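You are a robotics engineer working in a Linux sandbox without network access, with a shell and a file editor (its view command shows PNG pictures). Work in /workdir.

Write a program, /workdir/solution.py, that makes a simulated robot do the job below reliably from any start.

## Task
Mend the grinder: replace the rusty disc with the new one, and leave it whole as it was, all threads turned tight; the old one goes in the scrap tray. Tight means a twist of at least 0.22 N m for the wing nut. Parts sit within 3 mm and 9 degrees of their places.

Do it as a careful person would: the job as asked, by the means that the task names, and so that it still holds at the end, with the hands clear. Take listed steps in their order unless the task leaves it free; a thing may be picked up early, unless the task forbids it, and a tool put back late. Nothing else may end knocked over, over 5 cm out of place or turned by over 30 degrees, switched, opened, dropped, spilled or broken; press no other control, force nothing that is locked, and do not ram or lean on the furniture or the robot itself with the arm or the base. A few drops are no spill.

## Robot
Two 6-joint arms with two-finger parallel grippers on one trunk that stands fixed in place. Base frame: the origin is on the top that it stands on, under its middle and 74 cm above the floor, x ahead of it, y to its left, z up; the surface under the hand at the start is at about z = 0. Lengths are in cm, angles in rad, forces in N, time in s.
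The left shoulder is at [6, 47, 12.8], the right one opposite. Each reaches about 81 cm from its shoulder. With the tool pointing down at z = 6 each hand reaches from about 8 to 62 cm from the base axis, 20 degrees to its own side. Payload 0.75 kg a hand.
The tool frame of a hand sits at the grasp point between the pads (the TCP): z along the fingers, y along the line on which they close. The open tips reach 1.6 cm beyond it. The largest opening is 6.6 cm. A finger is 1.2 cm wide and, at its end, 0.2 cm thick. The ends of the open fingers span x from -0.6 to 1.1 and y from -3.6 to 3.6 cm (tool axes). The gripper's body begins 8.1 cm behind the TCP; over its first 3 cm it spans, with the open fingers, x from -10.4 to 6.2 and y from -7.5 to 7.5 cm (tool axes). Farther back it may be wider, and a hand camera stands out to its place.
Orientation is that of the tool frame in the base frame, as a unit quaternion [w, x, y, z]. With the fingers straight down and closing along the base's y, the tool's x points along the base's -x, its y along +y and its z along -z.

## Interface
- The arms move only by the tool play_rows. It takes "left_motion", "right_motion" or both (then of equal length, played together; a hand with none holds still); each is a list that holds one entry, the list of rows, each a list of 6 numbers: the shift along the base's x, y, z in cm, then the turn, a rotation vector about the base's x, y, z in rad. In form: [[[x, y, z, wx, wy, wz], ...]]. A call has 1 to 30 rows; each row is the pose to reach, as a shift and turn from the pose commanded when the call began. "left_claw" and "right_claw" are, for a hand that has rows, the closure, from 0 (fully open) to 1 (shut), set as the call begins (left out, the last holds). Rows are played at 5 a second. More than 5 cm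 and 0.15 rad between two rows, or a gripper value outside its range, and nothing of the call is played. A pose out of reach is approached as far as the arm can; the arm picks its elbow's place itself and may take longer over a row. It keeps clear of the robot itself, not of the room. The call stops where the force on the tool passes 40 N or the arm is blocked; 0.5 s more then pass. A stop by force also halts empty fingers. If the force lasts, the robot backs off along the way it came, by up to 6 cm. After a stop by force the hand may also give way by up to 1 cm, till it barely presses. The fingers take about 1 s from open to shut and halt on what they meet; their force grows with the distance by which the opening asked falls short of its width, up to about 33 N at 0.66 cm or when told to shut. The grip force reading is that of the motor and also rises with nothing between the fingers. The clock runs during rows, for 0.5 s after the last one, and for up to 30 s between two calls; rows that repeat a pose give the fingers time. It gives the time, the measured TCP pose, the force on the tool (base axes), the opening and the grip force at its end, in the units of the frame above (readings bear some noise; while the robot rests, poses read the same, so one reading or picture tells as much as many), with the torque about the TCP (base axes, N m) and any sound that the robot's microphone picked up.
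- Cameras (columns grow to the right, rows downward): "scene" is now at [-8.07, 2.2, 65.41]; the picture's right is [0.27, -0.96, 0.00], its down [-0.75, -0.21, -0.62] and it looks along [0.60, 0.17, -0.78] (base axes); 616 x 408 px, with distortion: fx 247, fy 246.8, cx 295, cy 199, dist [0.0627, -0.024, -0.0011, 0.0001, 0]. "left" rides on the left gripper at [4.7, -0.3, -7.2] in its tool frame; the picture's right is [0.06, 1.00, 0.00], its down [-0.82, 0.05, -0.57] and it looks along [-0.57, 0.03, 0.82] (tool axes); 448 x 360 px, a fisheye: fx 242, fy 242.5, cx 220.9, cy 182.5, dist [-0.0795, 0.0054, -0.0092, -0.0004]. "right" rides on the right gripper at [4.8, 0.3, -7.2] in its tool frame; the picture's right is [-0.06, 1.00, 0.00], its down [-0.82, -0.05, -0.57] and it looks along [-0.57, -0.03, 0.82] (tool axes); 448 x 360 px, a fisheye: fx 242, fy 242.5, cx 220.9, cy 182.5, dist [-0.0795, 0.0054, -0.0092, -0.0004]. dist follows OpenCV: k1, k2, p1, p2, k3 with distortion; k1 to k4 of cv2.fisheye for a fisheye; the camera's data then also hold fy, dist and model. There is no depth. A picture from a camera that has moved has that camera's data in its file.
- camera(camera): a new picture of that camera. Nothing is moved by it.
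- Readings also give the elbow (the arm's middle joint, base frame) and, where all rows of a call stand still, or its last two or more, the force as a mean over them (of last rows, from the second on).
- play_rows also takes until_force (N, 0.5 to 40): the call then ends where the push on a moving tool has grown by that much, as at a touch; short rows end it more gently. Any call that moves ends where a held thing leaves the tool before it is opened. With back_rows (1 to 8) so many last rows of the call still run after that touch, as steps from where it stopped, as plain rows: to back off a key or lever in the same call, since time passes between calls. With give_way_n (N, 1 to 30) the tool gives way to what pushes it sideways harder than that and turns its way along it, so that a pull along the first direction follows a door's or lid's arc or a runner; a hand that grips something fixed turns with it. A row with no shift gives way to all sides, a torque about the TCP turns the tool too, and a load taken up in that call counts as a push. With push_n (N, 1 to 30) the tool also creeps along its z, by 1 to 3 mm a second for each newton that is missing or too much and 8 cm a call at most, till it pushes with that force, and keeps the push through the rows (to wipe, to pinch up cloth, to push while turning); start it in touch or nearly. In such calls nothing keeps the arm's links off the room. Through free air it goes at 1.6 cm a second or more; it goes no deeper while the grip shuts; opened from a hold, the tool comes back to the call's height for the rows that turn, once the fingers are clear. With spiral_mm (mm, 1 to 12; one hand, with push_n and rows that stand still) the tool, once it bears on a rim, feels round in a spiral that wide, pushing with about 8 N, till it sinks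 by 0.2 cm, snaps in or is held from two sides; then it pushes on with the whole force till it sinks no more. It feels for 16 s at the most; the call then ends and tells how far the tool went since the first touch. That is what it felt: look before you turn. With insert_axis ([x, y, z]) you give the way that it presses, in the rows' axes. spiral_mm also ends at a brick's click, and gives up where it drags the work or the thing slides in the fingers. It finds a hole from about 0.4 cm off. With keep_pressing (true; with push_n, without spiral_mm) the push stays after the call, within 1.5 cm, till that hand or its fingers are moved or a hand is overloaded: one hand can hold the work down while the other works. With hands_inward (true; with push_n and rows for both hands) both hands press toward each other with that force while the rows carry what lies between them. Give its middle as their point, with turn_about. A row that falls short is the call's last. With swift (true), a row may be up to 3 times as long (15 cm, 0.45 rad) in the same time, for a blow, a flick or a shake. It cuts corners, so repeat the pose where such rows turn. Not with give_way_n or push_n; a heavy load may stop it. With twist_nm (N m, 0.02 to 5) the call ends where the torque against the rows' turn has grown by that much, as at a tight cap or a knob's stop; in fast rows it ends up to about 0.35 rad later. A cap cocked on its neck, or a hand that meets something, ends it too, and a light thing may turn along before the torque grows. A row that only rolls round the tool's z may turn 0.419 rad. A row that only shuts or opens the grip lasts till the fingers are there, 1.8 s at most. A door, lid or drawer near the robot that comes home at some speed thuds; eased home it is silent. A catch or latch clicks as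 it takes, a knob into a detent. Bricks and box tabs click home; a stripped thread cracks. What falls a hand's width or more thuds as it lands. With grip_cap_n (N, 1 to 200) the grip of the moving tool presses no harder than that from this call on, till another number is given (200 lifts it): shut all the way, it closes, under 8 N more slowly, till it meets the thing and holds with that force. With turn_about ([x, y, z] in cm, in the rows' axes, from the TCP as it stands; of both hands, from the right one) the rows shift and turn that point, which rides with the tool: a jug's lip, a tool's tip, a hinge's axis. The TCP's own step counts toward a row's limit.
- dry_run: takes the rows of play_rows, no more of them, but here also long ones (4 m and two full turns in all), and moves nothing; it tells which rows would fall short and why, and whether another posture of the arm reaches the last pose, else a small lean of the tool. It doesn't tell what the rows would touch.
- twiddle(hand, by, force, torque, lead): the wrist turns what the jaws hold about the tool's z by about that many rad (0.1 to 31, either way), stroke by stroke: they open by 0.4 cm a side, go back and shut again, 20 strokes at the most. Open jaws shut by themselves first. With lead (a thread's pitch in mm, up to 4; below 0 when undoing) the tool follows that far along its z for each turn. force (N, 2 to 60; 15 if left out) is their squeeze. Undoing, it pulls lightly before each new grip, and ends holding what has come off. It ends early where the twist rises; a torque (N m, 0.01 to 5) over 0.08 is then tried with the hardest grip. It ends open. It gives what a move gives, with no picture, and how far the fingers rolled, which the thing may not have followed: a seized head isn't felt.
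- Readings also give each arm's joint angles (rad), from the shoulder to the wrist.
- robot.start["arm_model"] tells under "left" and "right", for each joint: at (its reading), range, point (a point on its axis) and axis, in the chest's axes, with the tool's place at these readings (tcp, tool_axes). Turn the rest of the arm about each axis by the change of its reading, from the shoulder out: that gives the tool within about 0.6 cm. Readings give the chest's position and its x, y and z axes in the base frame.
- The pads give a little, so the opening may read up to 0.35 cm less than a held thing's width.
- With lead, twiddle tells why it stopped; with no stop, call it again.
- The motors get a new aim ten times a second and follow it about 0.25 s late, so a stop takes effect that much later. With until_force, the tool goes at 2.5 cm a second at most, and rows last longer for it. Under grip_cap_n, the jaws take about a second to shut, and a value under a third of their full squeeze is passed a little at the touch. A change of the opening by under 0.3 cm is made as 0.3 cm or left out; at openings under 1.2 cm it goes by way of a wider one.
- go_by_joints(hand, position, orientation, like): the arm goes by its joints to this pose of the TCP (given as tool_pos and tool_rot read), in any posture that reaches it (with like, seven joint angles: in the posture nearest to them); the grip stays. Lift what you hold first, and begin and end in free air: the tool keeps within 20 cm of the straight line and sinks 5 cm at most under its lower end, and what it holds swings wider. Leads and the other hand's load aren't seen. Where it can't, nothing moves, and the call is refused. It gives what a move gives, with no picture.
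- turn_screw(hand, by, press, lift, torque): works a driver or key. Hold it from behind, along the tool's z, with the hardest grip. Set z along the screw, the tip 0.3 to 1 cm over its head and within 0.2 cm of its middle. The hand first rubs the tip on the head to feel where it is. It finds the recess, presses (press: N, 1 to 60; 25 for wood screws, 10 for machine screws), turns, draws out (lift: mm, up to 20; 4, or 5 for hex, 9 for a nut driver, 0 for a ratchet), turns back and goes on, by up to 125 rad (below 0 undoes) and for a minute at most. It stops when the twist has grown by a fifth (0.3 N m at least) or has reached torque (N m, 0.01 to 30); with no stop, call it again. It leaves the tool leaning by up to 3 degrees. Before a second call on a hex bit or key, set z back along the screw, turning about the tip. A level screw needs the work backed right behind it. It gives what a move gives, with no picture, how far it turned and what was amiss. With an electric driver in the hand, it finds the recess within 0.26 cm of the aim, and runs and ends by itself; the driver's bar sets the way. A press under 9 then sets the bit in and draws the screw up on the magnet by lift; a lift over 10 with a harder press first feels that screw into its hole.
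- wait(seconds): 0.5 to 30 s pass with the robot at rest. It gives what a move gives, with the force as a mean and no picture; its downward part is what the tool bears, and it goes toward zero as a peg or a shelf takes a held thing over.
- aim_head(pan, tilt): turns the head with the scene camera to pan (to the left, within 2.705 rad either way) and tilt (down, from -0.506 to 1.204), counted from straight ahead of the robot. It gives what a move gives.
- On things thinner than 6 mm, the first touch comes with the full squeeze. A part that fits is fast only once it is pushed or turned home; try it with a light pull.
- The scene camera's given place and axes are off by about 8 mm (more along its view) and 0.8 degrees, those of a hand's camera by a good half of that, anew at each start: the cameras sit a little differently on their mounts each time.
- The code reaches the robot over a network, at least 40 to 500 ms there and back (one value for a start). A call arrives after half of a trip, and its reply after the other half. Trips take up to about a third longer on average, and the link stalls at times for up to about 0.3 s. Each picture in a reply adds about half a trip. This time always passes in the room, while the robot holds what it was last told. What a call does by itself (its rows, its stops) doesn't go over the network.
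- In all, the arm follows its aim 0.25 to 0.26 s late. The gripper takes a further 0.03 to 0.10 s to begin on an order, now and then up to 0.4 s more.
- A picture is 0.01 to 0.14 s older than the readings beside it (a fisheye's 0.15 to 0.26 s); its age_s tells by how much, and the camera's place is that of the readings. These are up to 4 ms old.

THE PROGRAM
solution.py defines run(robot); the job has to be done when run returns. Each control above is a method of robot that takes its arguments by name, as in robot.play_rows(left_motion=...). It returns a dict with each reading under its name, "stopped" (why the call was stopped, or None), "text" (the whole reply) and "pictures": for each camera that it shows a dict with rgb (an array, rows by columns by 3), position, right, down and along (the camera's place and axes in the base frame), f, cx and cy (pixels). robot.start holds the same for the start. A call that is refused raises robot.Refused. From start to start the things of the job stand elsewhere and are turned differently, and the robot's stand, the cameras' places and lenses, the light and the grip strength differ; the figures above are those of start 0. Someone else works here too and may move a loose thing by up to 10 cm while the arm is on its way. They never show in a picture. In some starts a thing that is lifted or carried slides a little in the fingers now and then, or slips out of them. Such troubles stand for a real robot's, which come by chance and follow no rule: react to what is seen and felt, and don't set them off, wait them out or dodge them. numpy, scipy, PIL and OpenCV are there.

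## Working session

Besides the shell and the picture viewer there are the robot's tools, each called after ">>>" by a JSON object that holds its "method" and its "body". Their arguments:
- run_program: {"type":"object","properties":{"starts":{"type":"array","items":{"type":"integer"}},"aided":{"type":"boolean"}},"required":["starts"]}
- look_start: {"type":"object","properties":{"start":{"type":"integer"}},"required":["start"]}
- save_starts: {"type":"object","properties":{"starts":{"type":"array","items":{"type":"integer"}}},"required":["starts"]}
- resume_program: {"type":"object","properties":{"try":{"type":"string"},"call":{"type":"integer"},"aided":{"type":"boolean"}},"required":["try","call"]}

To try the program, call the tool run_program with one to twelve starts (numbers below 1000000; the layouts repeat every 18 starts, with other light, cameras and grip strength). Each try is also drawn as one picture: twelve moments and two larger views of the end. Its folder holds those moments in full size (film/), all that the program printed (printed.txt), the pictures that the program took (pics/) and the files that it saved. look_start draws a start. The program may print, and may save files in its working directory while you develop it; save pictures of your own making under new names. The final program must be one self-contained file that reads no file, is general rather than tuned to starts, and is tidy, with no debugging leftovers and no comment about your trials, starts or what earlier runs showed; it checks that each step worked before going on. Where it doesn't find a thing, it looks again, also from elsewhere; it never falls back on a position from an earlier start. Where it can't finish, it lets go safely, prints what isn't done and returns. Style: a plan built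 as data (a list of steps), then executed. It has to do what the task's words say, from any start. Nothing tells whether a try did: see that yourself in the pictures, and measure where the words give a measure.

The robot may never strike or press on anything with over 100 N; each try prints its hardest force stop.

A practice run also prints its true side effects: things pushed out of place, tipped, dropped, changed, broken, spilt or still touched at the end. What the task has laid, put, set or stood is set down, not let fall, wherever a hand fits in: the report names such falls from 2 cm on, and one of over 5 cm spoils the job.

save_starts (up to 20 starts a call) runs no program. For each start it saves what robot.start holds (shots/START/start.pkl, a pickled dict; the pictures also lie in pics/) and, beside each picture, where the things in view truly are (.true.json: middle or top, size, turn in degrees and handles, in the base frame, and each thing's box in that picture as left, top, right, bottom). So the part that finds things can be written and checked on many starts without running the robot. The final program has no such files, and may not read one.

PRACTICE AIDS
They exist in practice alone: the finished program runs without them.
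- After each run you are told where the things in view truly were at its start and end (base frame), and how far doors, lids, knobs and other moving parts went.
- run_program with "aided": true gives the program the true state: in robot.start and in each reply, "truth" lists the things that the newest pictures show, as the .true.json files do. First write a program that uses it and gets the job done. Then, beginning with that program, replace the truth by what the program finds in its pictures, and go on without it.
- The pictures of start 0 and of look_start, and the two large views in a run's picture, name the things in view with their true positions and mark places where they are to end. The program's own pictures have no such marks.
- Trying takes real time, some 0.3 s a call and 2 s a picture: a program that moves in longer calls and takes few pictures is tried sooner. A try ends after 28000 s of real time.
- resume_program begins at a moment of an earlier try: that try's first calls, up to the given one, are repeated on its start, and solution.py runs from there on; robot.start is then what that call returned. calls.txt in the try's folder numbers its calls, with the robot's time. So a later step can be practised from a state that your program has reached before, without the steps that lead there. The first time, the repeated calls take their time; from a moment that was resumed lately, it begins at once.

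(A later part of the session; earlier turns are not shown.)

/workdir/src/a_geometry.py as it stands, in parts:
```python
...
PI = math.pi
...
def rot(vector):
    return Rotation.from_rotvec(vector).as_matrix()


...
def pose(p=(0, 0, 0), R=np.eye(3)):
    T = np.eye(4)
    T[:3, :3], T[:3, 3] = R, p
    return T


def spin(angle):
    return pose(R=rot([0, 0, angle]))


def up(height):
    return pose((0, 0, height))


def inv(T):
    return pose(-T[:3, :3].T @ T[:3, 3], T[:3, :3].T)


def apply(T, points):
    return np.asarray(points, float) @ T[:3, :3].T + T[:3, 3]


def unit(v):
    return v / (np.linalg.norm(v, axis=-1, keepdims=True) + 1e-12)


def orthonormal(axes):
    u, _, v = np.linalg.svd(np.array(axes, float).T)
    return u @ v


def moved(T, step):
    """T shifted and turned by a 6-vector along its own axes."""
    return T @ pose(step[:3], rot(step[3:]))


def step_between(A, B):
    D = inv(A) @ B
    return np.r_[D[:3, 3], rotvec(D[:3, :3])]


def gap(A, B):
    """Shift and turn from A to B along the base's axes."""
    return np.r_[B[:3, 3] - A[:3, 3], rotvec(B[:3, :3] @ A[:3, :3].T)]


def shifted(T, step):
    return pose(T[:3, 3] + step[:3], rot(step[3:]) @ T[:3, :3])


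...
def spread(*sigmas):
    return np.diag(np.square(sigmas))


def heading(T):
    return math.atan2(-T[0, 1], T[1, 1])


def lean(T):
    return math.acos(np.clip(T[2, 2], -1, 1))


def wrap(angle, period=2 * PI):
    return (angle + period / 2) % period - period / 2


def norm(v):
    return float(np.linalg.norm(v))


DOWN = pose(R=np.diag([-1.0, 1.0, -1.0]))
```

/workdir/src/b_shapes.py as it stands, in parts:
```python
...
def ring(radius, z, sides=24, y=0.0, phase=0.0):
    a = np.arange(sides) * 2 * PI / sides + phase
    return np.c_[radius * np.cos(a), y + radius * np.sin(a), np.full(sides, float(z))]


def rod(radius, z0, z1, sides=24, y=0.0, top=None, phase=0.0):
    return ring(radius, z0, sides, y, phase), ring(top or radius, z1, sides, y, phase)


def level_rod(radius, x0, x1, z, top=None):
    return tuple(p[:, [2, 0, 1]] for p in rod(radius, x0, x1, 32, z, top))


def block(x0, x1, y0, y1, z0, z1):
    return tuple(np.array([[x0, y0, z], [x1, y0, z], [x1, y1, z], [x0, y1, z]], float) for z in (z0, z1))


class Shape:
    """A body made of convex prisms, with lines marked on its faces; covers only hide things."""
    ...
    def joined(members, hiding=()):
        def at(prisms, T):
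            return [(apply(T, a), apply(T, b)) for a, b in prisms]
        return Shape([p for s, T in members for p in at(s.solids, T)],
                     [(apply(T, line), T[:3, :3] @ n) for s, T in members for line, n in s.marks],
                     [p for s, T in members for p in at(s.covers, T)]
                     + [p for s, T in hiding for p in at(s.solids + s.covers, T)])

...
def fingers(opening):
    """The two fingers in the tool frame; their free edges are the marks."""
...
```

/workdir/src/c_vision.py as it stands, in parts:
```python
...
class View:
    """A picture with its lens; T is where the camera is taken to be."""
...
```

```bash
cd /workdir; cat > src/b2_parts.py <<'EOF'


TIP = 1.6                       # the fingertips lie this far beyond the TCP
EDGE = 0.035                    # brightness step that counts as half an edge
STUD_Y, STUD_TOP = 6.2, 17.2    # in the grinder's frame: z up its shaft, y along the yoke, x to the hopper
UPWARD = (0, 0, 1)


def wing(side):
    profile = np.array([(0.55, 0.15), (1.0, 0.25), (1.65, 1.0), (1.8, 1.5),
                        (1.6, 1.95), (1.25, 2.0), (0.85, 1.5), (0.55, 0.9)])
    return tuple(np.c_[np.full(len(profile), x), profile * [side, 1]] for x in (-0.19, 0.19))


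FRAME = Shape([block(-6.96, 6.91, -7.96, 7.96, 0, 3.07), rod(2.36, 3.07, 11.36), rod(4.17, 11.36, 12.2, 32),
               block(-0.87, 0.87, -7.05, 7.05, 10.75, 11.62),
               rod(0.75, 11.62, 15.3, 16, STUD_Y), rod(0.75, 11.62, 15.3, 16, -STUD_Y),
               rod(0.3, 15.3, STUD_TOP, 12, STUD_Y), rod(0.3, 15.3, STUD_TOP, 12, -STUD_Y),
               level_rod(1.18, -8.68, 0, 6.95), block(-9.33, -8.68, -2.3, 2.3, 3.85, 9.64),
               block(-15.4, -14.47, -1.68, 1.68, 7.24, 7.79),
               level_rod(1.27, 2.1, 7.4, 7.59, 4.06), level_rod(4.06, 7.4, 9.75, 7.59, 4.17)])
DISC = Shape([rod(4.2, 0, 0.5, 32), rod(1.34, 0.5, 2.0)])
COLLAR = Shape([rod(1.345, 0, 1.0)])
YOKE = Shape([block(-1.1, 1.1, -7.4, 7.4, 0, 1.0), rod(0.97, 1.0, 1.65), rod(1.045, 2.17, 3.0)])
NUT = Shape([rod(0.7, 0, 0.92, 16), wing(1), wing(-1)], [(ring(0.33, 0.92, 12), UPWARD)])
EOF
cat > src/d_arm.py <<'EOF'


# ---------------------------------------------------------------- the arms and their calibration

class Trouble(Exception):
    """A step did not work."""


class Belief:
    """Kalman filter over what the readings leave out, and over the grinder's pose.

    Each arm has six joint offsets, the sag of two joints, its camera's place on the mount and a
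    small local error that is forgotten as the arm moves on."""

    ARM = [0.012] * 3 + [0.045] * 3 + [1e-4] * 2 + [0.45, 0.45, 0.9] + [0.008] * 3 + [0.06] * 3 + [0.002] * 3
    GRINDER = [1.5, 1.5, 0.1, 0.002, 0.002, 0.06]

    def __init__(self):
        self.P = spread(*self.ARM, *self.ARM, *self.GRINDER)
        self.x = np.zeros(len(self.P))
        self.rough = pose()

    def grinder(self, x=None):
        return moved(self.rough, (self.x if x is None else x)[-6:])

    def predict(self, model):
        """A pose that depends on the state, its derivative and its covariance."""
        T = model(self.x)
        J = np.stack([step_between(T, model(self.x + e)) * 1e6 for e in np.eye(len(self.x)) * 1e-6], 1)
        return T, J, J @ self.P @ J.T

    def update(self, model, fit):
        """Takes in a measured pose unless it contradicts what is known."""
        noise = 2 * fit.cov
        start = self.x.copy()
        for _ in range(2):
            T, J, cov = self.predict(model)
            surprise = step_between(T, fit.T) + J @ (self.x - start)
            weight = np.linalg.inv(cov + noise)
            if surprise @ weight @ surprise > 60:
                self.x = start
                return False
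            gain = self.P @ J.T @ weight
            self.x = start + gain @ surprise
        self.P -= gain @ (cov + noise) @ gain.T
        return True

    def forget(self, first, share):
        local = slice(first + 14, first + 20)
        self.x[local] *= share
        self.P[local] *= share
        self.P[:, local] *= share
        self.P[local, local] += (1 - share * share) * spread(*self.ARM[14:])


class Arm:
    """One arm. Poses are true ones: the readings corrected by the belief."""

    JOINTS = [0, 1, 3, 4, 5, 6]
    SOFTNESS = 0.0145           # rad that shoulder and elbow yield to 1 N m

    def __init__(self, link, belief, side):
        self.link, self.belief, self.side = link, belief, side
        self.sign = 1 if side == "left" else -1
        self.first = 0 if side == "left" else len(Belief.ARM)
        model, chest = link.last["arm_model"][side], np.array(link.last["chest position"])
        self.zero, self.limits, axes, points = (np.array(model[k], float)[self.JOINTS]
                                                for k in ("at", "range", "axis", "point"))
        self.axes, self.points = unit(axes), points + chest
        self.rest = pose(model["tcp"] + chest, orthonormal(model["tool_axes"]))
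        self.mount = inv(self.read_pose()) @ View(link.last["pictures"][side]).T
        self.friction = {1: np.array([0.010, 0.009]), -1: np.array([-0.014, -0.010])}
        self.lead = None
        self.seen_at = self.joints()

    def reading(self, name):
        return self.link.last[f"{self.side}_{name}"]

    def joints(self):
        return np.array(self.reading("joint angles"))[self.JOINTS]

    def read_pose(self):
        w, x, y, z = self.reading("tool_rot")
        return pose(self.reading("tool_pos"), Rotation.from_quat([x, y, z, w]).as_matrix())

    def force(self):
        return np.array(self.link.last.get(f"{self.side}_mean force", self.reading("contact_force")))

    def chain(self, q):
        """The tool's pose and Jacobian at these joint angles."""
        T, axes, points = pose(), [], []
        for axis, point, R in zip(self.axes, self.points, rot(self.axes * (q - self.zero)[:, None])):
            axes.append(T[:3, :3] @ axis)
            points.append(apply(T, point))
            T = T @ pose(point - R @ point, R)
        T = T @ self.rest
        return T, np.vstack([np.cross(axes, T[:3, 3] - points).T, np.transpose(axes)])

    def correction(self, q, x):
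        """Takes the pose read at joint angles q to the true one."""
        x = x[self.first:]
        read, J = self.chain(q)
        true = self.chain(q + x[:6] - np.r_[0, x[6:8] * J[2, 1:3], 0, 0, 0])[0]
        return shifted(true, x[14:20]) @ inv(read)

    def tool(self):
        return self.correction(self.joints(), self.belief.x) @ self.read_pose()

    def camera_mount(self, x=None):
        return moved(self.mount, (self.belief.x if x is None else x)[self.first + 8:self.first + 14])

    def solve(self, T, q, true=True):
        """Joint angles near q for a true (or a read) pose."""
        q = q.copy()
        for _ in range(40):
            now, J = self.chain(q)
            miss = gap(self.correction(q, self.belief.x) @ now if true else now, T)
            if norm(miss * [1, 1, 1, 30, 30, 30]) < 0.003:
                return q
            change = np.linalg.solve(J.T @ J + 1e-4 * np.eye(6), J.T @ miss)
            q += change / max(1, np.abs(change).max() / 0.3)
        return None

    def posture(self, goal, roll=None):
        """Joint angles for a true pose, with the wrist's roll near the given one; None if out of reach."""
        q = self.joints()
        roll = q[5] if roll is None else roll
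        q[5] += step_between(self.tool(), pose(R=goal[:3, :3]))[5] * (self.axes[5] @ self.rest[:3, 2])
        q = self.solve(goal, q)
        if q is None:
            return None
        q[5] = roll + wrap(q[5] - roll)
        if abs(q[5]) > PI:
            q[5] = wrap(q[5])
        return q if self.allows(q) else None

    def allows(self, q):
        return q is not None and np.all((q > self.limits[:, 0] + 0.03) & (q < self.limits[:, 1] - 0.03))

    def felt_lead(self):
        """How far the command for shoulder and elbow lies ahead of them, going by the force reading."""
        T, J = self.chain(self.joints())
        at_wrist = J[:3, 1:3].T + np.cross(J[3:, 1:3].T, -20 * T[:3, 2])
        return -self.SOFTNESS * at_wrist @ self.force() / 100

    def play(self, rows, claw=None, **options):
        if claw is not None:
            options[f"{self.side}_claw"] = float(np.clip(claw, 0, 1))
        options[f"{self.side}_motion"] = [[[float(v) for v in row] for row in rows]]
        reply = self.link.call("play_rows", **options)
        self.lead = None
        return reply

    def glide(self, goal, speed=2.5, roll=None, **options):
        """One straight move, with the command led ahead by the friction of shoulder and elbow."""
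        end = self.posture(goal, roll)
        if end is None:
            raise Trouble(f"the {self.side} hand cannot reach {np.round(goal[:3, 3], 1)}")
        while True:
            read = self.read_pose()
            start = self.solve(read, self.joints(), true=False)
            lead = self.felt_lead() if self.lead is None else self.lead
            shift = self.chain(end)[0][:3, 3] - read[:3, 3]
            count = math.ceil(max(norm(shift) / speed, norm((end - start)[[0, 3, 4, 5]]) / 0.11, 1))
            path, leads = [start], []
            for t in np.arange(1, min(count, 24) + 1) / count:
                between = start + (end - start) * t
                q = self.solve(pose(read[:3, 3] + shift * t, self.chain(between)[0][:3, :3]), between, true=False)
                path.append(q if self.allows(q) else between)
                way = (path[-1] - path[-2])[1:3]
                going = np.abs(way) * count > 0.0012
                leads.append(np.where(way > 0, self.friction[1], self.friction[-1]) * going)
            leads += [leads[-1]] * 2 + [np.zeros(2)] * 2
            path += [path[-1]] * 4
            origin = self.chain(start + np.r_[0, lead, 0, 0, 0])[0]
            rows = [gap(origin, self.chain(q + np.r_[0, s, 0, 0, 0])[0]) for q, s in zip(path[1:], leads)]
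            reply = self.play(rows, **options)
            if reply["stopped"]:
                return reply
            if np.abs(end - start).max() < 0.15:
                self.lead = (path[-1] - self.solve(self.read_pose(), self.joints(), true=False))[1:3]
                for k in np.flatnonzero(going):
                    level = self.friction[1 if way[k] > 0 else -1]
                    level[k] = np.sign(way[k]) * np.clip(np.sign(way[k]) * (level[k] + 0.6 * self.lead[k]), 0.003, 0.022)
            if count <= 24:
                return reply

    def move(self, goal, within=None, speed=2.5, roll=None, **options):
        """Goes to a true pose through free air, and corrects until it lies within so many cm."""
        for _ in range(1 if within is None else 9):
            if self.glide(goal, speed, roll, **options)["stopped"]:
                raise Trouble(f"the {self.side} arm was stopped: {self.link.last['stopped']}")
            miss = gap(self.tool(), goal)
            if within is None or norm(miss * [1, 1, 0.5, 6, 6, 6]) < within:
                break

    def grip(self, opening, cap=200, rows=1):
        """Opens the jaws to so many cm, or shuts them with a capped force; gives the opening."""
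        lead = self.lead
        self.play([np.zeros(6)] * rows, claw=1 - opening / FULL_OPENING, grip_cap_n=cap)
        self.lead = lead
        return self.reading("opening")

    def look(self):
        """A new picture from the hand's camera, whose place as a function of the state is view.place."""
        view = View(self.link.call("camera", camera=self.side)["pictures"][self.side])
        return self.adopt(view)

    def adopt(self, view):
        q, read = self.joints(), view.T @ inv(self.mount)
        self.belief.forget(self.first, math.exp(-norm((q - self.seen_at) * [4, 4, 4, 2, 2, 0.5]) - 0.03))
        self.seen_at = q
        view.place = lambda x: self.correction(q, x) @ read @ self.camera_mount(x)
        view.T = view.place(self.belief.x)
        view.finger_marks, covers = fingers(max(self.reading("opening"), 0))
        view.hiding = [(covers, inv(self.camera_mount()))]
        return view

    def check_mount(self, view):
        """Finds the camera's place on the hand from the empty fingers in its picture."""
        def model(x):
            return inv(self.camera_mount(x))
        guess, _, cov = self.belief.predict(model)
        covers, view.hiding = view.hiding[0][0], []
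        fit = search(view, view.finger_marks, guess, 2 * cov + spread(*[0.05] * 3, *[0.004] * 3))
        fit.cov = fit.cov + spread(*[0.02] * 3, *[0.002] * 3)
        done = fit.score > 0.45 and self.belief.update(model, fit)
        view.T, view.hiding = view.place(self.belief.x), [(covers, model(self.belief.x))]
        return done

    def check_place(self, view, grinder):
        """Finds the camera's place from the grinder in its picture."""
        def model(x):
            return inv(view.place(x)) @ self.belief.grinder(x)
        guess, _, cov = self.belief.predict(model)
        fit = search(view, grinder, guess, 3 * cov, 0.012)
        done = fit.score > 0.38 and fit.count > 100 and self.belief.update(model, fit)
        view.T = view.place(self.belief.x)
        return done


FULL_OPENING = 6.6


class Link:
    """The robot, with its newest readings."""

    def __init__(self, robot):
        self.robot, self.last = robot, robot.start

    def call(self, name, **arguments):
        try:
            reply = getattr(self.robot, name)(**arguments)
        except self.robot.Refused as refusal:
            raise Trouble(f"{name} was refused: {refusal}") from refusal
        if "time_s" in reply:
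            self.last = reply
        return reply
EOF
cat > src/dev.py <<'EOF'


# ================= development only =================
import pickle, time as _time, os
np.set_printoptions(precision=2, suppress=True, linewidth=220)
_LOG = open('log.txt', 'w'); _EV = []; _STATE = {'n': 0, 'pic': 0, 'truth': None}
def log(*a): print(*a, file=_LOG, flush=True)
def f2(v): return '[' + ' '.join('%.2f' % x for x in np.ravel(v)) + ']'
def fpose(T): return f2(T[:3, 3]) + ' lean %.1f hd %.0f' % (np.degrees(lean(T)) if T[2, 2] > 0 else 180 - np.degrees(lean(T)), np.degrees(heading(T)))
def truth(name):
    t = _STATE['truth'] or []
    t = t['things'] if isinstance(t, dict) else t
    return [(x['centre'], x['yaw'], x['tilt']) for x in t if x['name'] == name]
_call = Link.call
def _logged(self, name, **a):
    r = _call(self, name, **a); _STATE['n'] += 1
    if 'truth' in r: _STATE['truth'] = r['truth']
    if name == 'camera':
        _STATE['pic'] = _STATE['n']; _EV.append(dict(kind='pic', n=_STATE['n'], pic=r['pictures'][a['camera']], cam=a['camera'], truth=r.get('truth'), last={k: v for k, v in self.last.items() if k not in ('pictures', 'text', 'truth', 'arm_model')}))
        log('#%d camera %s' % (_STATE['n'], a['camera']))
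    else:
        side = 'left' if 'left_motion' in a or a.get('hand') == 'left' else 'right'
        opts = {k: (round(v, 2) if isinstance(v, float) else v) for k, v in a.items() if 'motion' not in k}
        rows = a.get(side + '_motion', [[[0] * 6]])[0]
        extra = {k: v for k, v in r.items() if k not in self.robot.start and 'mean force' not in k and 'allow' not in k and k != 'truth'}
        arm = _STATE.get(side)
        log('#%d t%.0f %s %s n%d %s %s ->' % (_STATE['n'], r.get('time_s', 0), name[:4], side[0], len(rows), f2(rows[-1]), opts or ''), fpose(arm.tool()) if arm else '',
            'F', f2(r.get(side + '_mean force', r[side + '_contact_force'])), 'Tz', r[side + '_ft_torque'][2], 'op', r[side + '_opening'], 'gf', r[side + '_finger_force'], r['stopped'] or '', extra or '')
    return r
Link.call = _logged
_ainit = Arm.__init__
def _arm_init(self, link, belief, side):
    _ainit(self, link, belief, side); _STATE[side] = self
Arm.__init__ = _arm_init
_search = search
def _name(shape): return next((k for k, v in globals().items() if v is shape), 'fingers' if not shape.solids else 'joined')
def search(view, shape, guess, cov, *a, **k):
    f = _search(view, shape, guess, cov, *a, **k)
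    log('   fit %s score %.2f n %d strain %.1f step %s sd %s' % (_name(shape), f.score, f.count, f.strain, f2(step_between(guess, f.T) * [1, 1, 1, 57, 57, 57]), f2(np.sqrt(np.diag(f.cov)) * [1, 1, 1, 57, 57, 57])), fpose(view.T @ f.T) if shape.solids else '')
    _EV.append(dict(kind='fit', n=_STATE['pic'], name=_name(shape), T=f.T, guess=guess, cov=cov, score=f.score, camT=view.T, shape=(shape.solids, shape.marks, shape.covers), hiding=[((s.solids, s.marks, s.covers), T) for s, T in view.hiding]))
    return f
_upd = Belief.update
def _update(self, model, fit):
    ok = _upd(self, model, fit)
    if not ok: log('   UPDATE REJECTED')
    return ok
Belief.update = _update
_run = run
def run(robot):
    _STATE['truth'] = robot.start.get('truth'); t = _time.process_time()
    for k, p in robot.start.get('pictures', {}).items(): _EV.append(dict(kind='pic', n=0, pic=p, cam=k))
    try: _run(robot)
    finally:
        log('cpu', _time.process_time() - t)
        if 'left' in _STATE:
            b = _STATE['left'].belief; log('belief', f2(b.x[:20] * np.r_[[57] * 6, 1e4, 1e4, 1, 1, 1, 57, 57, 57, 1, 1, 1, 57, 57, 57]), f2(b.x[20:40] * np.r_[[57] * 6, 1e4, 1e4, 1, 1, 1, 57, 57, 57, 1, 1, 1, 57, 57, 57]), fpose(b.grinder()))
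        pickle.dump(_EV, open('events.pkl', 'wb'))
EOF
cat > tools/build.sh <<'EOF'
#!/bin/bash
# build.sh main.py [dev]
cd /workdir; cat src/a_geometry.py src/b_shapes.py src/b2_parts.py src/c_vision.py src/d_arm.py > tools/core.py
cat tools/core.py "$@" > solution.py; python3 -c "import ast;ast.parse(open('solution.py').read())"
EOF
chmod +x tools/build.sh
cat > src/x_base.py <<'EOF'

SEATS = {'disc': (DISC, up(12.2)), 'collar': (COLLAR, up(14.2)), 'yoke': (YOKE, up(15.3)), 'ln': (NUT, pose((0, STUD_Y, 16.3))), 'rn': (NUT, pose((0, -STUD_Y, 16.3)))}
def whole(names): return Shape.joined([(FRAME, pose())] + [SEATS[n] for n in names])
def hand(p, yaw): return pose(p) @ spin(yaw) @ DOWN
def setup(robot):
    link = Link(robot); b = Belief(); b.rough = pose((22.8, 1, 0))
    L, R = Arm(link, b, 'left'), Arm(link, b, 'right')
    return link, b, L, R
def calibrate(A, b, W):
    s = A.sign
    for p, yaw in (((19, 3 * s, 25), 0), ((22, 7 * s, 24), -1.4 * s), ((21, 6 * s, 22), 0.6 * s)):
        A.move(b.grinder() @ hand(np.array(p) - [22.8, 0, 0], yaw))
        v = A.look(); A.check_mount(v); A.check_place(v, W)
EOF
cat > src/x1.py <<'EOF'
def run(robot):
    link, b, L, R = setup(robot); W = whole(SEATS)
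    L.move(hand((22, 28, 28), 0))
    calibrate(R, b, W)
    rng = np.random.default_rng(0)
    for c in ((22.8, -5.2, 21), (22.8, 1, 22)):
        for i in range(3):
            g = hand(np.array(c) + rng.normal(size=3) * [.5, .5, .1], 1.57)
            R.move(up(2) @ g); out = []
            for k in range(6):
                R.glide(g, 1); e = gap(R.tool(), g); out.append('%3.0f %3.0f %3.0f %2.0f' % (*(e[:3] * 100), np.degrees(norm(e[3:])) * 10))
            log('ERR', ' | '.join(out), f2(np.r_[R.friction[1], R.friction[-1]] * 1000))
        R.check_place(R.look(), W)
    N = b.grinder() @ SEATS['rn'][1]
    R.move(N @ hand((0, 0, 5), PI / 2), 0.1); R.check_place(R.look(), W)
    R.grip(3.5)
    g = N @ hand((0, 0, TIP + 0.15), PI / 2)
    R.move(up(1.5) @ g, 0.1, 1); R.check_place(R.look(), W)
    R.move(g, 0.1, 0.5); R.look(); R.grip(0, 30, 3); R.look()
    log(truth('wing nut'))
    for k in range(6):
        R.play([np.r_[0, 0, 0, -R.read_pose()[:3, 2] * 0.05 * (i + 1)] for i in range(4)] + [np.r_[0, 0, 0, -R.read_pose()[:3, 2] * .2]] * 2)
        log(truth('wing nut'), R.joints())
    R.look(); log(truth('wing nut'))
EOF
tools/build.sh src/x_base.py src/x1.py src/dev.py
```

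```text
(no output)
```

>>> {"method": "run_program", "body": {"starts": [0], "aided": true}}

```text
start 0: the program ran to its end; ended at 145 s after 78 calls; force stops 0; side effects: mill nut1 is still touched; picture: runs/007_start0/film.png
truly, at the start (base frame, cm): new disc middle [23.4, -28.4, 1.9], turned 97.0 degrees; brass collar middle [22.8, 1.0, 14.7], turned -90.0 degrees; red yoke middle [22.8, 1.0, 16.8], turned -90.0 degrees; wing nut middle [22.8, 7.2, 17.3], turned -90.0 degrees; wing nut middle [22.8, -5.2, 17.3], turned -90.0 degrees; rusty disc middle [22.8, 1.0, 13.2], turned -90.0 degrees; mill scrap top [28.2, 25.4, 0.4], turned -57.0 degrees; masa grinder middle [20.0, 1.0, 8.6], turned -90.0 degrees; spares board middle [28.9, -25.1, 0.5], turned -88.0 degrees; scrap tray middle [28.2, 25.4, 1.1], turned -57.0 degrees
truly, at the end (base frame, cm): new disc middle [23.4, -28.4, 1.9], turned 97.0 degrees; brass collar middle [22.8, 1.0, 14.7], turned -90.0 degrees; red yoke middle [22.8, 1.0, 16.8], turned -90.0 degrees; wing nut middle [22.8, 7.2, 17.3], turned -90.0 degrees; wing nut middle [22.8, -5.2, 17.3], turned -22.0 degrees; rusty disc middle [22.8, 1.0, 13.2], turned -90.0 degrees; mill scrap top [28.2, 25.4, 0.4], turned -57.0 degrees; masa grinder middle [20.0, 1.0, 8.6], turned -90.0 degrees; spares board middle [28.9, -25.1, 0.5], turned -88.0 degrees; scrap tray middle [28.2, 25.4, 1.1], turned -57.0 degrees; masa grinder leaflet middle [56.8, 38.2, 13.3], turned -83.0 degrees
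```

```bash
cd /workdir; L=$(ls -d runs/*start* | tail -1); echo $L; grep -E "fit|ERR|REJ|cpu|belief" $L/log.txt | cut -c1-260; tail -26 $L/log.txt | head -24| cut -c1-250
```

```text
runs/007_start0
   fit fingers score 0.94 n 164 strain 1.4 step [0.58 0.45 -0.49 -0.10 0.17 -0.51] sd [0.01 0.01 0.02 0.30 0.25 0.17] 
   fit joined score 0.64 n 959 strain 0.6 step [-1.46 0.30 0.16 1.31 2.71 0.66] sd [0.02 0.02 0.02 0.08 0.08 0.07] [21.34 1.30 0.16] lean 3.0 hd 1
   fit fingers score 0.95 n 164 strain 0.2 step [0.00 -0.00 -0.00 -0.15 0.09 -0.15] sd [0.01 0.01 0.02 0.28 0.24 0.16] 
   fit joined score 0.62 n 961 strain 0.9 step [-0.13 0.16 -0.04 0.32 0.06 -0.04] sd [0.02 0.02 0.02 0.07 0.06 0.06] [23.27 0.61 -0.04] lean 0.3 hd 0
   fit fingers score 0.96 n 164 strain 0.2 step [0.01 -0.00 -0.00 -0.09 0.09 -0.06] sd [0.01 0.01 0.02 0.22 0.19 0.13] 
   fit joined score 0.64 n 911 strain 0.4 step [0.01 -0.06 0.05 -0.11 -0.08 0.00] sd [0.02 0.02 0.02 0.07 0.08 0.06] [23.44 0.39 0.04] lean 0.1 hd -1
ERR   1  11  -0  2 |  -5  -7 -22  3 |  -4   1  -1  1 |  -4   2  -4  1 |   3  -1  -3  1 |   6   4  -4  3 [9.76 7.03 -12.96 -4.95]
ERR  -1  -2  -5  1 |  -5 -11  -5  4 |   1   4  -1  3 |   0   2  -4  2 |  -4  -3   7  3 |  -5  -5   3  3 [9.76 12.33 -14.06 -3.06]
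ERR  -7 -12  35  5 |  -8   1   0  2 |  -9  -3   6  2 |   2  14   5  4 |   2  -8   2  3 |   1   3   1  1 [12.75 8.30 -15.73 -5.15]
   fit joined score 0.62 n 973 strain 0.2 step [-0.03 0.02 -0.02 -0.06 -0.01 0.00] sd [0.02 0.02 0.02 0.06 0.05 0.05] [23.39 0.47 -0.02] lean 0.0 hd -1
ERR   3   6   8  2 |   8  21   2  5 |  -1  -6  -5  4 |   3   5   1  1 |   2  -0   4  0 |   6  13  10  4 [14.81 3.00 -12.90 -12.77]
ERR  -1  -2   8  3 |   8  27 -16  5 |  -2 -14   8  2 |  -0  -9  27  2 |   6   3  -4  2 |  -2  -5  10  3 [12.76 3.00 -10.40 -4.11]
ERR -16 -18  61  4 |   6  -5  22  5 |  -4  -8  12  2 |  -9  -6  17  2 |  -4   9   8  2 |  -3   9  12  5 [11.04 4.46 -19.10 -5.75]
   fit joined score 0.65 n 964 strain 0.3 step [0.03 -0.01 -0.01 -0.10 -0.03 -0.04] sd [0.01 0.02 0.01 0.06 0.04 0.04] [23.42 0.48 -0.02] lean 0.1 hd -0
   fit joined score 0.62 n 923 strain 0.2 step [-0.04 0.02 -0.01 0.07 0.02 0.02] sd [0.02 0.02 0.02 0.05 0.06 0.05] [23.36 0.53 -0.02] lean 0.1 hd -0
   fit joined score 0.63 n 828 strain 0.8 step [0.02 0.06 0.03 0.04 -0.02 0.05] sd [0.02 0.01 0.01 0.05 0.06 0.05] [23.42 0.57 0.02] lean 0.1 hd -1
cpu 2.79210123
belief [0.00 0.00 0.00 0.00 0.00 0.00 0.00 0.00 0.00 0.00 0.00 0.00 0.00 0.00 0.00 0.00 0.00 0.00 0.00 0.00] [0.15 0.32 -0.03 -3.03 0.12 0.57 0.09 0.02 -0.37 0.20 0.74 -0.02 -0.29 0.35 0.00 -0.02 -0.00 -0.02 0.00 -0.01] [23.40 0.51 -0.02] lean 0.0 hd -1
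#64 t124 play r n5 [0.04 0.03 0.00 0.00 -0.00 0.00]  -> [23.35 -5.58 19.26] lean 0.1 hd 90 F [1.60 2.60 1.70] Tz -0.01 op 3.49 gf 0.0  
#65 t126 play r n5 [-0.02 -0.17 -0.00 -0.01 0.00 -0.00]  -> [23.42 -5.83 19.42] lean 0.6 hd 89 F [-0.20 -0.10 0.40] Tz -0.01 op 3.49 gf 0.1  
#66 t127 play r n5 [-0.04 0.19 0.00 0.01 -0.00 -0.00]  -> [23.38 -5.69 19.43] lean 0.2 hd 89 F [0.20 0.70 0.40] Tz 0.0 op 3.49 gf 0.1  
#67 camera right
   fit joined score 0.63 n 828 strain 0.8 step [0.02 0.06 0.03 0.04 -0.02 0.05] sd [0.02 0.01 0.01 0.05 0.06 0.05] [23.42 0.57 0.02] lean 0.1 hd -1
#68 t130 play r n7 [0.03 0.10 -1.46 0.00 -0.00 -0.00]  -> [23.36 -5.70 17.97] lean 0.2 hd 90 F [-1.80 -1.80 -0.20] Tz 0.0 op 3.49 gf 0.1  
#69 camera right
#70 t132 play r n3 [0.00 0.00 0.00 0.00 0.00 0.00] {'grip_cap_n': 30, 'right_claw': 1.0} -> [23.33 -5.67 17.96] lean 0.1 hd 90 F [0.14 0.23 3.98] Tz 0.01 op 1.28 gf 32.5  
#71 camera right
[([22.8, 7.2, 17.3], -90.0, 0), ([22.8, -5.2, 17.3], -90.0, 0)]
#72 t135 play r n6 [0.00 0.00 0.00 0.01 -0.01 0.20]  -> [23.32 -5.67 17.95] lean 0.3 hd 101 F [-1.02 -1.82 3.01] Tz -0.02 op 1.28 gf 33.1  
[([22.8, 7.2, 17.3], -90.0, 0), ([22.8, -5.2, 17.3], -79.0, 0)] [ 1.17  0.3   1.31  0.06  1.51 -0.59]
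#73 t137 play r n6 [0.00 0.00 0.00 0.01 -0.01 0.20]  -> [23.30 -5.67 17.96] lean 0.3 hd 112 F [-1.13 -1.91 3.24] Tz -0.07 op 1.28 gf 33.3  
[([22.8, 7.2, 17.3], -90.0, 0), ([22.8, -5.2, 17.3], -68.0, 0)] [ 1.17  0.3   1.31  0.06  1.51 -0.8 ]
#74 t139 play r n6 [0.00 0.00 0.00 0.01 -0.01 0.20]  -> [23.29 -5.68 17.96] lean 0.5 hd 124 F [-0.90 -2.49 3.38] Tz -0.03 op 1.28 gf 32.9  
[([22.8, 7.2, 17.3], -90.0, 0), ([22.8, -5.2, 17.3], -56.0, 0)] [ 1.17  0.3   1.31  0.06  1.52 -1.  ]
#75 t141 play r n6 [0.00 0.00 0.00 0.01 -0.01 0.20]  -> [23.28 -5.69 17.97] lean 0.7 hd 135 F [-1.36 -2.15 3.47] Tz -0.01 op 1.28 gf 32.8  
[([22.8, 7.2, 17.3], -90.0, 0), ([22.8, -5.2, 17.3], -45.0, 0)] [ 1.17  0.3   1.31  0.07  1.52 -1.2 ]
#76 t143 play r n6 [0.00 0.00 0.00 0.01 -0.01 0.20]  -> [23.28 -5.68 17.97] lean 0.8 hd 147 F [-1.20 -1.98 3.57] Tz -0.03 op 1.28 gf 33.4  
[([22.8, 7.2, 17.3], -90.0, 0), ([22.8, -5.2, 17.3], -33.0, 0)] [ 1.17  0.3   1.31  0.07  1.52 -1.4 ]
#77 t145 play r n6 [0.00 0.00 0.00 0.01 -0.01 0.20]  -> [23.28 -5.70 17.98] lean 1.0 hd 158 F [-1.94 -4.36 0.98] Tz -0.03 op 1.28 gf 32.8  
[([22.8, 7.2, 17.3], -90.0, 0), ([22.8, -5.2, 17.3], -22.0, 0)] [ 1.16  0.3   1.31  0.07  1.52 -1.6 ]
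#78 camera right
[([22.8, 7.2, 17.3], -90.0, 0), ([22.8, -5.2, 17.3], -22.0, 0)]
```

```bash
cd /workdir && ls -la . src tools && cat tools/build.sh && cat src/a_geometry.py src/b_shapes.py src/b2_parts.py
```

```text
.:
total 72
drwxr-xr-x  9 agent agent  4096 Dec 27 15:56 .
drwxr-xr-x 22 root  root   4096 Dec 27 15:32 ..
drwxr-xr-x  2 agent agent  4096 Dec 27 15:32 pics
drwxr-xr-x 10 agent agent  4096 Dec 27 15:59 runs
drwxr-xr-x 20 agent agent  4096 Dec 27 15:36 shots
-rw-r--r--  1 agent agent 34221 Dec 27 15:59 solution.py
drwxr-xr-x  2 agent agent  4096 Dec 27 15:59 src
drwxr-xr-x  3 agent agent  4096 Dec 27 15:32 start0
drwxr-xr-x  2 agent agent  4096 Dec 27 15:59 tools
drwxr-xr-x  2 agent agent  4096 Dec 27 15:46 view

src:
total 60
drwxr-xr-x 2 agent agent  4096 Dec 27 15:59 .
drwxr-xr-x 9 agent agent  4096 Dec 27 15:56 ..
-rw-r--r-- 1 agent agent  1939 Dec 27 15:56 a_geometry.py
-rw-r--r-- 1 agent agent  1433 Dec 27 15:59 b2_parts.py
-rw-r--r-- 1 agent agent  5322 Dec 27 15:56 b_shapes.py
-rw-r--r-- 1 agent agent  8389 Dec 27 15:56 c_vision.py
-rw-r--r-- 1 agent agent 11526 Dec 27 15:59 d_arm.py
-rw-r--r-- 1 agent agent  3665 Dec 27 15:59 dev.py
-rw-r--r-- 1 agent agent  1210 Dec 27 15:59 x1.py
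-rw-r--r-- 1 agent agent   737 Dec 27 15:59 x_base.py

tools:
total 112
drwxr-xr-x 2 agent agent  4096 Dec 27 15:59 .
drwxr-xr-x 9 agent agent  4096 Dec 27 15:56 ..
-rw-r--r-- 1 agent agent  1789 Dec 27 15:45 ba.py
-rw-r--r-- 1 agent agent  2724 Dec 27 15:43 ba0.py
-rwxr-xr-x 1 agent agent   249 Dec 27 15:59 build.sh
-rw-r--r-- 1 agent agent  1803 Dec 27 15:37 common.py
-rw-r--r-- 1 agent agent 28609 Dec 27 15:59 core.py
-rw-r--r-- 1 agent agent  2397 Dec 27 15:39 geo.py
-rw-r--r-- 1 agent agent  1938 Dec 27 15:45 model.py
-rw-r--r-- 1 agent agent   934 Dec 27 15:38 mont.py
-rw-r--r-- 1 agent agent   628 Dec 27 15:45 t1.py
-rw-r--r-- 1 agent agent   751 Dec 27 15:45 t2.py
-rw-r--r-- 1 agent agent  2598 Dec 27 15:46 t3.py
-rw-r--r-- 1 agent agent  3344 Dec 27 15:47 t4.py
-rw-r--r-- 1 agent agent  1599 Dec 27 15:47 t5.py
-rw-r--r-- 1 agent agent  1321 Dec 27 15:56 t6.py
-rw-r--r-- 1 agent agent  1403 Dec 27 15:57 t7.py
-rw-r--r-- 1 agent agent  1396 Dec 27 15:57 t8.py
-rw-r--r-- 1 agent agent  9032 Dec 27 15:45 track.py
-rw-r--r-- 1 agent agent   564 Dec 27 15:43 zoom.py
#!/bin/bash
# build.sh main.py [dev]
cd /workdir; cat src/a_geometry.py src/b_shapes.py src/b2_parts.py src/c_vision.py src/d_arm.py > tools/core.py
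cat tools/core.py "$@" > solution.py; python3 -c "import ast;ast.parse(open('solution.py').read())"
import math

import cv2
import numpy as np
from scipy.spatial.transform import Rotation

PI = math.pi


# ---------------------------------------------------------------- rigid motions (cm, rad)

def rot(vector):
    return Rotation.from_rotvec(vector).as_matrix()


def rotvec(R):
    return Rotation.from_matrix(R).as_rotvec()


def pose(p=(0, 0, 0), R=np.eye(3)):
    T = np.eye(4)
    T[:3, :3], T[:3, 3] = R, p
    return T


def spin(angle):
    return pose(R=rot([0, 0, angle]))


def up(height):
    return pose((0, 0, height))


def inv(T):
    return pose(-T[:3, :3].T @ T[:3, 3], T[:3, :3].T)


def apply(T, points):
    return np.asarray(points, float) @ T[:3, :3].T + T[:3, 3]


def unit(v):
    return v / (np.linalg.norm(v, axis=-1, keepdims=True) + 1e-12)


def orthonormal(axes):
    u, _, v = np.linalg.svd(np.array(axes, float).T)
    return u @ v


def moved(T, step):
    """T shifted and turned by a 6-vector along its own axes."""
    return T @ pose(step[:3], rot(step[3:]))


def step_between(A, B):
    D = inv(A) @ B
    return np.r_[D[:3, 3], rotvec(D[:3, :3])]


def gap(A, B):
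    """Shift and turn from A to B along the base's axes."""
    return np.r_[B[:3, 3] - A[:3, 3], rotvec(B[:3, :3] @ A[:3, :3].T)]


def shifted(T, step):
    return pose(T[:3, 3] + step[:3], rot(step[3:]) @ T[:3, :3])


def carry(T):
    """Takes a small step along a frame's axes to the same step along its parent's axes."""
    R, (x, y, z) = T[:3, :3], T[:3, 3]
    return np.block([[R, np.array([[0, -z, y], [z, 0, -x], [-y, x, 0]]) @ R], [np.zeros((3, 3)), R]])


def spread(*sigmas):
    return np.diag(np.square(sigmas))


def heading(T):
    return math.atan2(-T[0, 1], T[1, 1])


def lean(T):
    return math.acos(np.clip(T[2, 2], -1, 1))


def wrap(angle, period=2 * PI):
    return (angle + period / 2) % period - period / 2


def norm(v):
    return float(np.linalg.norm(v))


DOWN = pose(R=np.diag([-1.0, 1.0, -1.0]))


# ---------------------------------------------------------------- shapes of the parts

def ring(radius, z, sides=24, y=0.0, phase=0.0):
    a = np.arange(sides) * 2 * PI / sides + phase
    return np.c_[radius * np.cos(a), y + radius * np.sin(a), np.full(sides, float(z))]


def rod(radius, z0, z1, sides=24, y=0.0, top=None, phase=0.0):
    return ring(radius, z0, sides, y, phase), ring(top or radius, z1, sides, y, phase)


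def level_rod(radius, x0, x1, z, top=None):
    return tuple(p[:, [2, 0, 1]] for p in rod(radius, x0, x1, 32, z, top))


def block(x0, x1, y0, y1, z0, z1):
    return tuple(np.array([[x0, y0, z], [x1, y0, z], [x1, y1, z], [x0, y1, z]], float) for z in (z0, z1))


class Shape:
    """A body made of convex prisms, with lines marked on its faces; covers only hide things."""

    def __init__(self, solids=(), marks=(), covers=()):
        self.solids, self.marks, self.covers = list(solids), list(marks), list(covers)
        self.hulls, ends, faces = [], [], []
        for k, (a, b) in enumerate(self.solids + self.covers):
            a1, b1 = np.roll(a, -1, 0), np.roll(b, -1, 0)
            corners = np.vstack([a, b])
            middle = corners.mean(0)
            sides = unit(np.cross(b1 - a, b - a1))
            sides *= np.sign(np.sum(sides * (a - middle), 1))[:, None]
            cap = unit(np.cross(a, a1).sum(0))
            cap *= np.sign(cap @ (a.mean(0) - middle))
            normals = np.vstack([sides, cap, -cap])
            reach = np.linalg.norm(corners - middle, axis=1).max()
            self.hulls.append((normals, (corners @ normals.T).max(0), middle, reach))
            if k < len(self.solids):
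                caps = np.tile(cap, (len(a), 1))
                ends += [np.stack(e, 1) for e in ((a, a1), (b, b1), (a1, b1))]
                faces += [np.stack([sides, f], 1) for f in (caps, -caps, np.roll(sides, -1, 0))]
        creases = [np.sum(f[:, 0] * f[:, 1], 1) < 0.75 for f in faces]
        for line, normal in self.marks:
            count = len(line) if len(line) > 2 else 1
            ends.append(np.stack([line, np.roll(line, -1, 0)], 1)[:count])
            faces.append(np.tile(np.asarray(normal, float), (count, 2, 1)))
            creases.append(np.ones(count, bool))
        if ends:
            self.ends, self.faces, self.creases = map(np.concatenate, (ends, faces, creases))

    @staticmethod
    def joined(members, hiding=()):
        def at(prisms, T):
            return [(apply(T, a), apply(T, b)) for a, b in prisms]
        return Shape([p for s, T in members for p in at(s.solids, T)],
                     [(apply(T, line), T[:3, :3] @ n) for s, T in members for line, n in s.marks],
                     [p for s, T in members for p in at(s.covers, T)]
                     + [p for s, T in hiding for p in at(s.solids + s.covers, T)])

    def hides(self, eye, points, margin=-0.02):
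        hidden = np.zeros(len(points), bool)
        sight = eye - points
        for normals, offsets, middle, reach in self.hulls:
            t = np.clip(np.sum((middle - points) * sight, 1) / np.sum(sight * sight, 1), 0, 1)
            near = np.linalg.norm(points + sight * t[:, None] - middle, axis=1) < reach + 2 * abs(margin)
            k = np.flatnonzero(near & ~hidden)
            if len(k):
                rate = sight[k] @ normals.T
                rate[np.abs(rate) < 1e-9] = 1e-9
                t = (offsets + margin - points[k] @ normals.T) / rate
                enter, leave = np.where(rate < 0, t, 0).max(1), np.where(rate > 0, t, 1).min(1)
                hidden[k[np.maximum(enter, 0) < np.minimum(leave, 1)]] = True
        return hidden

    def outline(self, eye, spacing):
        """Evenly spaced points and tangents on the edges that show from eye."""
        sight = eye - self.ends.mean(1)
        facing = np.einsum("eij,ej->ei", self.faces, sight) > 0
        shown = (facing[:, 0] != facing[:, 1]) | (facing[:, 0] & self.creases)
        start, run, sight = self.ends[shown, 0], np.diff(self.ends[shown], axis=1)[:, 0], sight[shown]
        length = np.linalg.norm(np.cross(run, sight), axis=1) / np.sum(sight * sight, 1) / spacing
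        total = np.cumsum(length)
        at = np.arange(0.5, length.sum())
        k = np.searchsorted(total, at)
        points = start[k] + run[k] * (1 - (total[k] - at) / length[k])[:, None]
        clear = ~self.hides(eye, points)
        return points[clear], unit(run[k])[clear]


def fingers(opening):
    """The two fingers in the tool frame; their free edges are the marks."""
    marks, covers = [], []
    for side in (1, -1):
        def at(*points):
            return np.array([[x, side * (opening / 2 + y), z] for x, y, z in points])
        for line in (((0.62, 0, TIP), (0.03, 0, TIP)),
                     ((0.857, 0.271, 1.4), (1.543, 1.747, -2.0)),
                     ((-0.240, 0.023, 1.4), (-1.549, 0.388, -2.2))):
            marks.append((at(*line), (0, 0, -1)))
        tip = at((0.78, 0.03, TIP), (0.78, 0.15, TIP), (-0.13, 0.15, TIP), (-0.13, 0.03, TIP))
        root = at((2.15, 0.7, -5.4), (2.15, 3.15, -5.4), (-2.65, 3.15, -5.4), (-2.65, 0.78, -5.4))
        covers.append((tip, root))
        covers.append(tuple(at((2.3, 1.0, z), (2.3, 6, z), (0, 6, z), (0, 1.0, z)) for z in (-3.3, -6)))
    return Shape(marks=marks), Shape(covers=covers)


TIP = 1.6                       # the fingertips lie this far beyond the TCP
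EDGE = 0.035                    # brightness step that counts as half an edge
STUD_Y, STUD_TOP = 6.2, 17.2    # in the grinder's frame: z up its shaft, y along the yoke, x to the hopper
UPWARD = (0, 0, 1)


def wing(side):
    profile = np.array([(0.55, 0.15), (1.0, 0.25), (1.65, 1.0), (1.8, 1.5),
                        (1.6, 1.95), (1.25, 2.0), (0.85, 1.5), (0.55, 0.9)])
    return tuple(np.c_[np.full(len(profile), x), profile * [side, 1]] for x in (-0.19, 0.19))


FRAME = Shape([block(-6.96, 6.91, -7.96, 7.96, 0, 3.07), rod(2.36, 3.07, 11.36), rod(4.17, 11.36, 12.2, 32),
               block(-0.87, 0.87, -7.05, 7.05, 10.75, 11.62),
               rod(0.75, 11.62, 15.3, 16, STUD_Y), rod(0.75, 11.62, 15.3, 16, -STUD_Y),
               rod(0.3, 15.3, STUD_TOP, 12, STUD_Y), rod(0.3, 15.3, STUD_TOP, 12, -STUD_Y),
               level_rod(1.18, -8.68, 0, 6.95), block(-9.33, -8.68, -2.3, 2.3, 3.85, 9.64),
               block(-15.4, -14.47, -1.68, 1.68, 7.24, 7.79),
               level_rod(1.27, 2.1, 7.4, 7.59, 4.06), level_rod(4.06, 7.4, 9.75, 7.59, 4.17)])
DISC = Shape([rod(4.2, 0, 0.5, 32), rod(1.34, 0.5, 2.0)])
COLLAR = Shape([rod(1.345, 0, 1.0)])
YOKE = Shape([block(-1.1, 1.1, -7.4, 7.4, 0, 1.0), rod(0.97, 1.0, 1.65), rod(1.045, 2.17, 3.0)])
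NUT = Shape([rod(0.7, 0, 0.92, 16), wing(1), wing(-1)], [(ring(0.33, 0.92, 12), UPWARD)])
```

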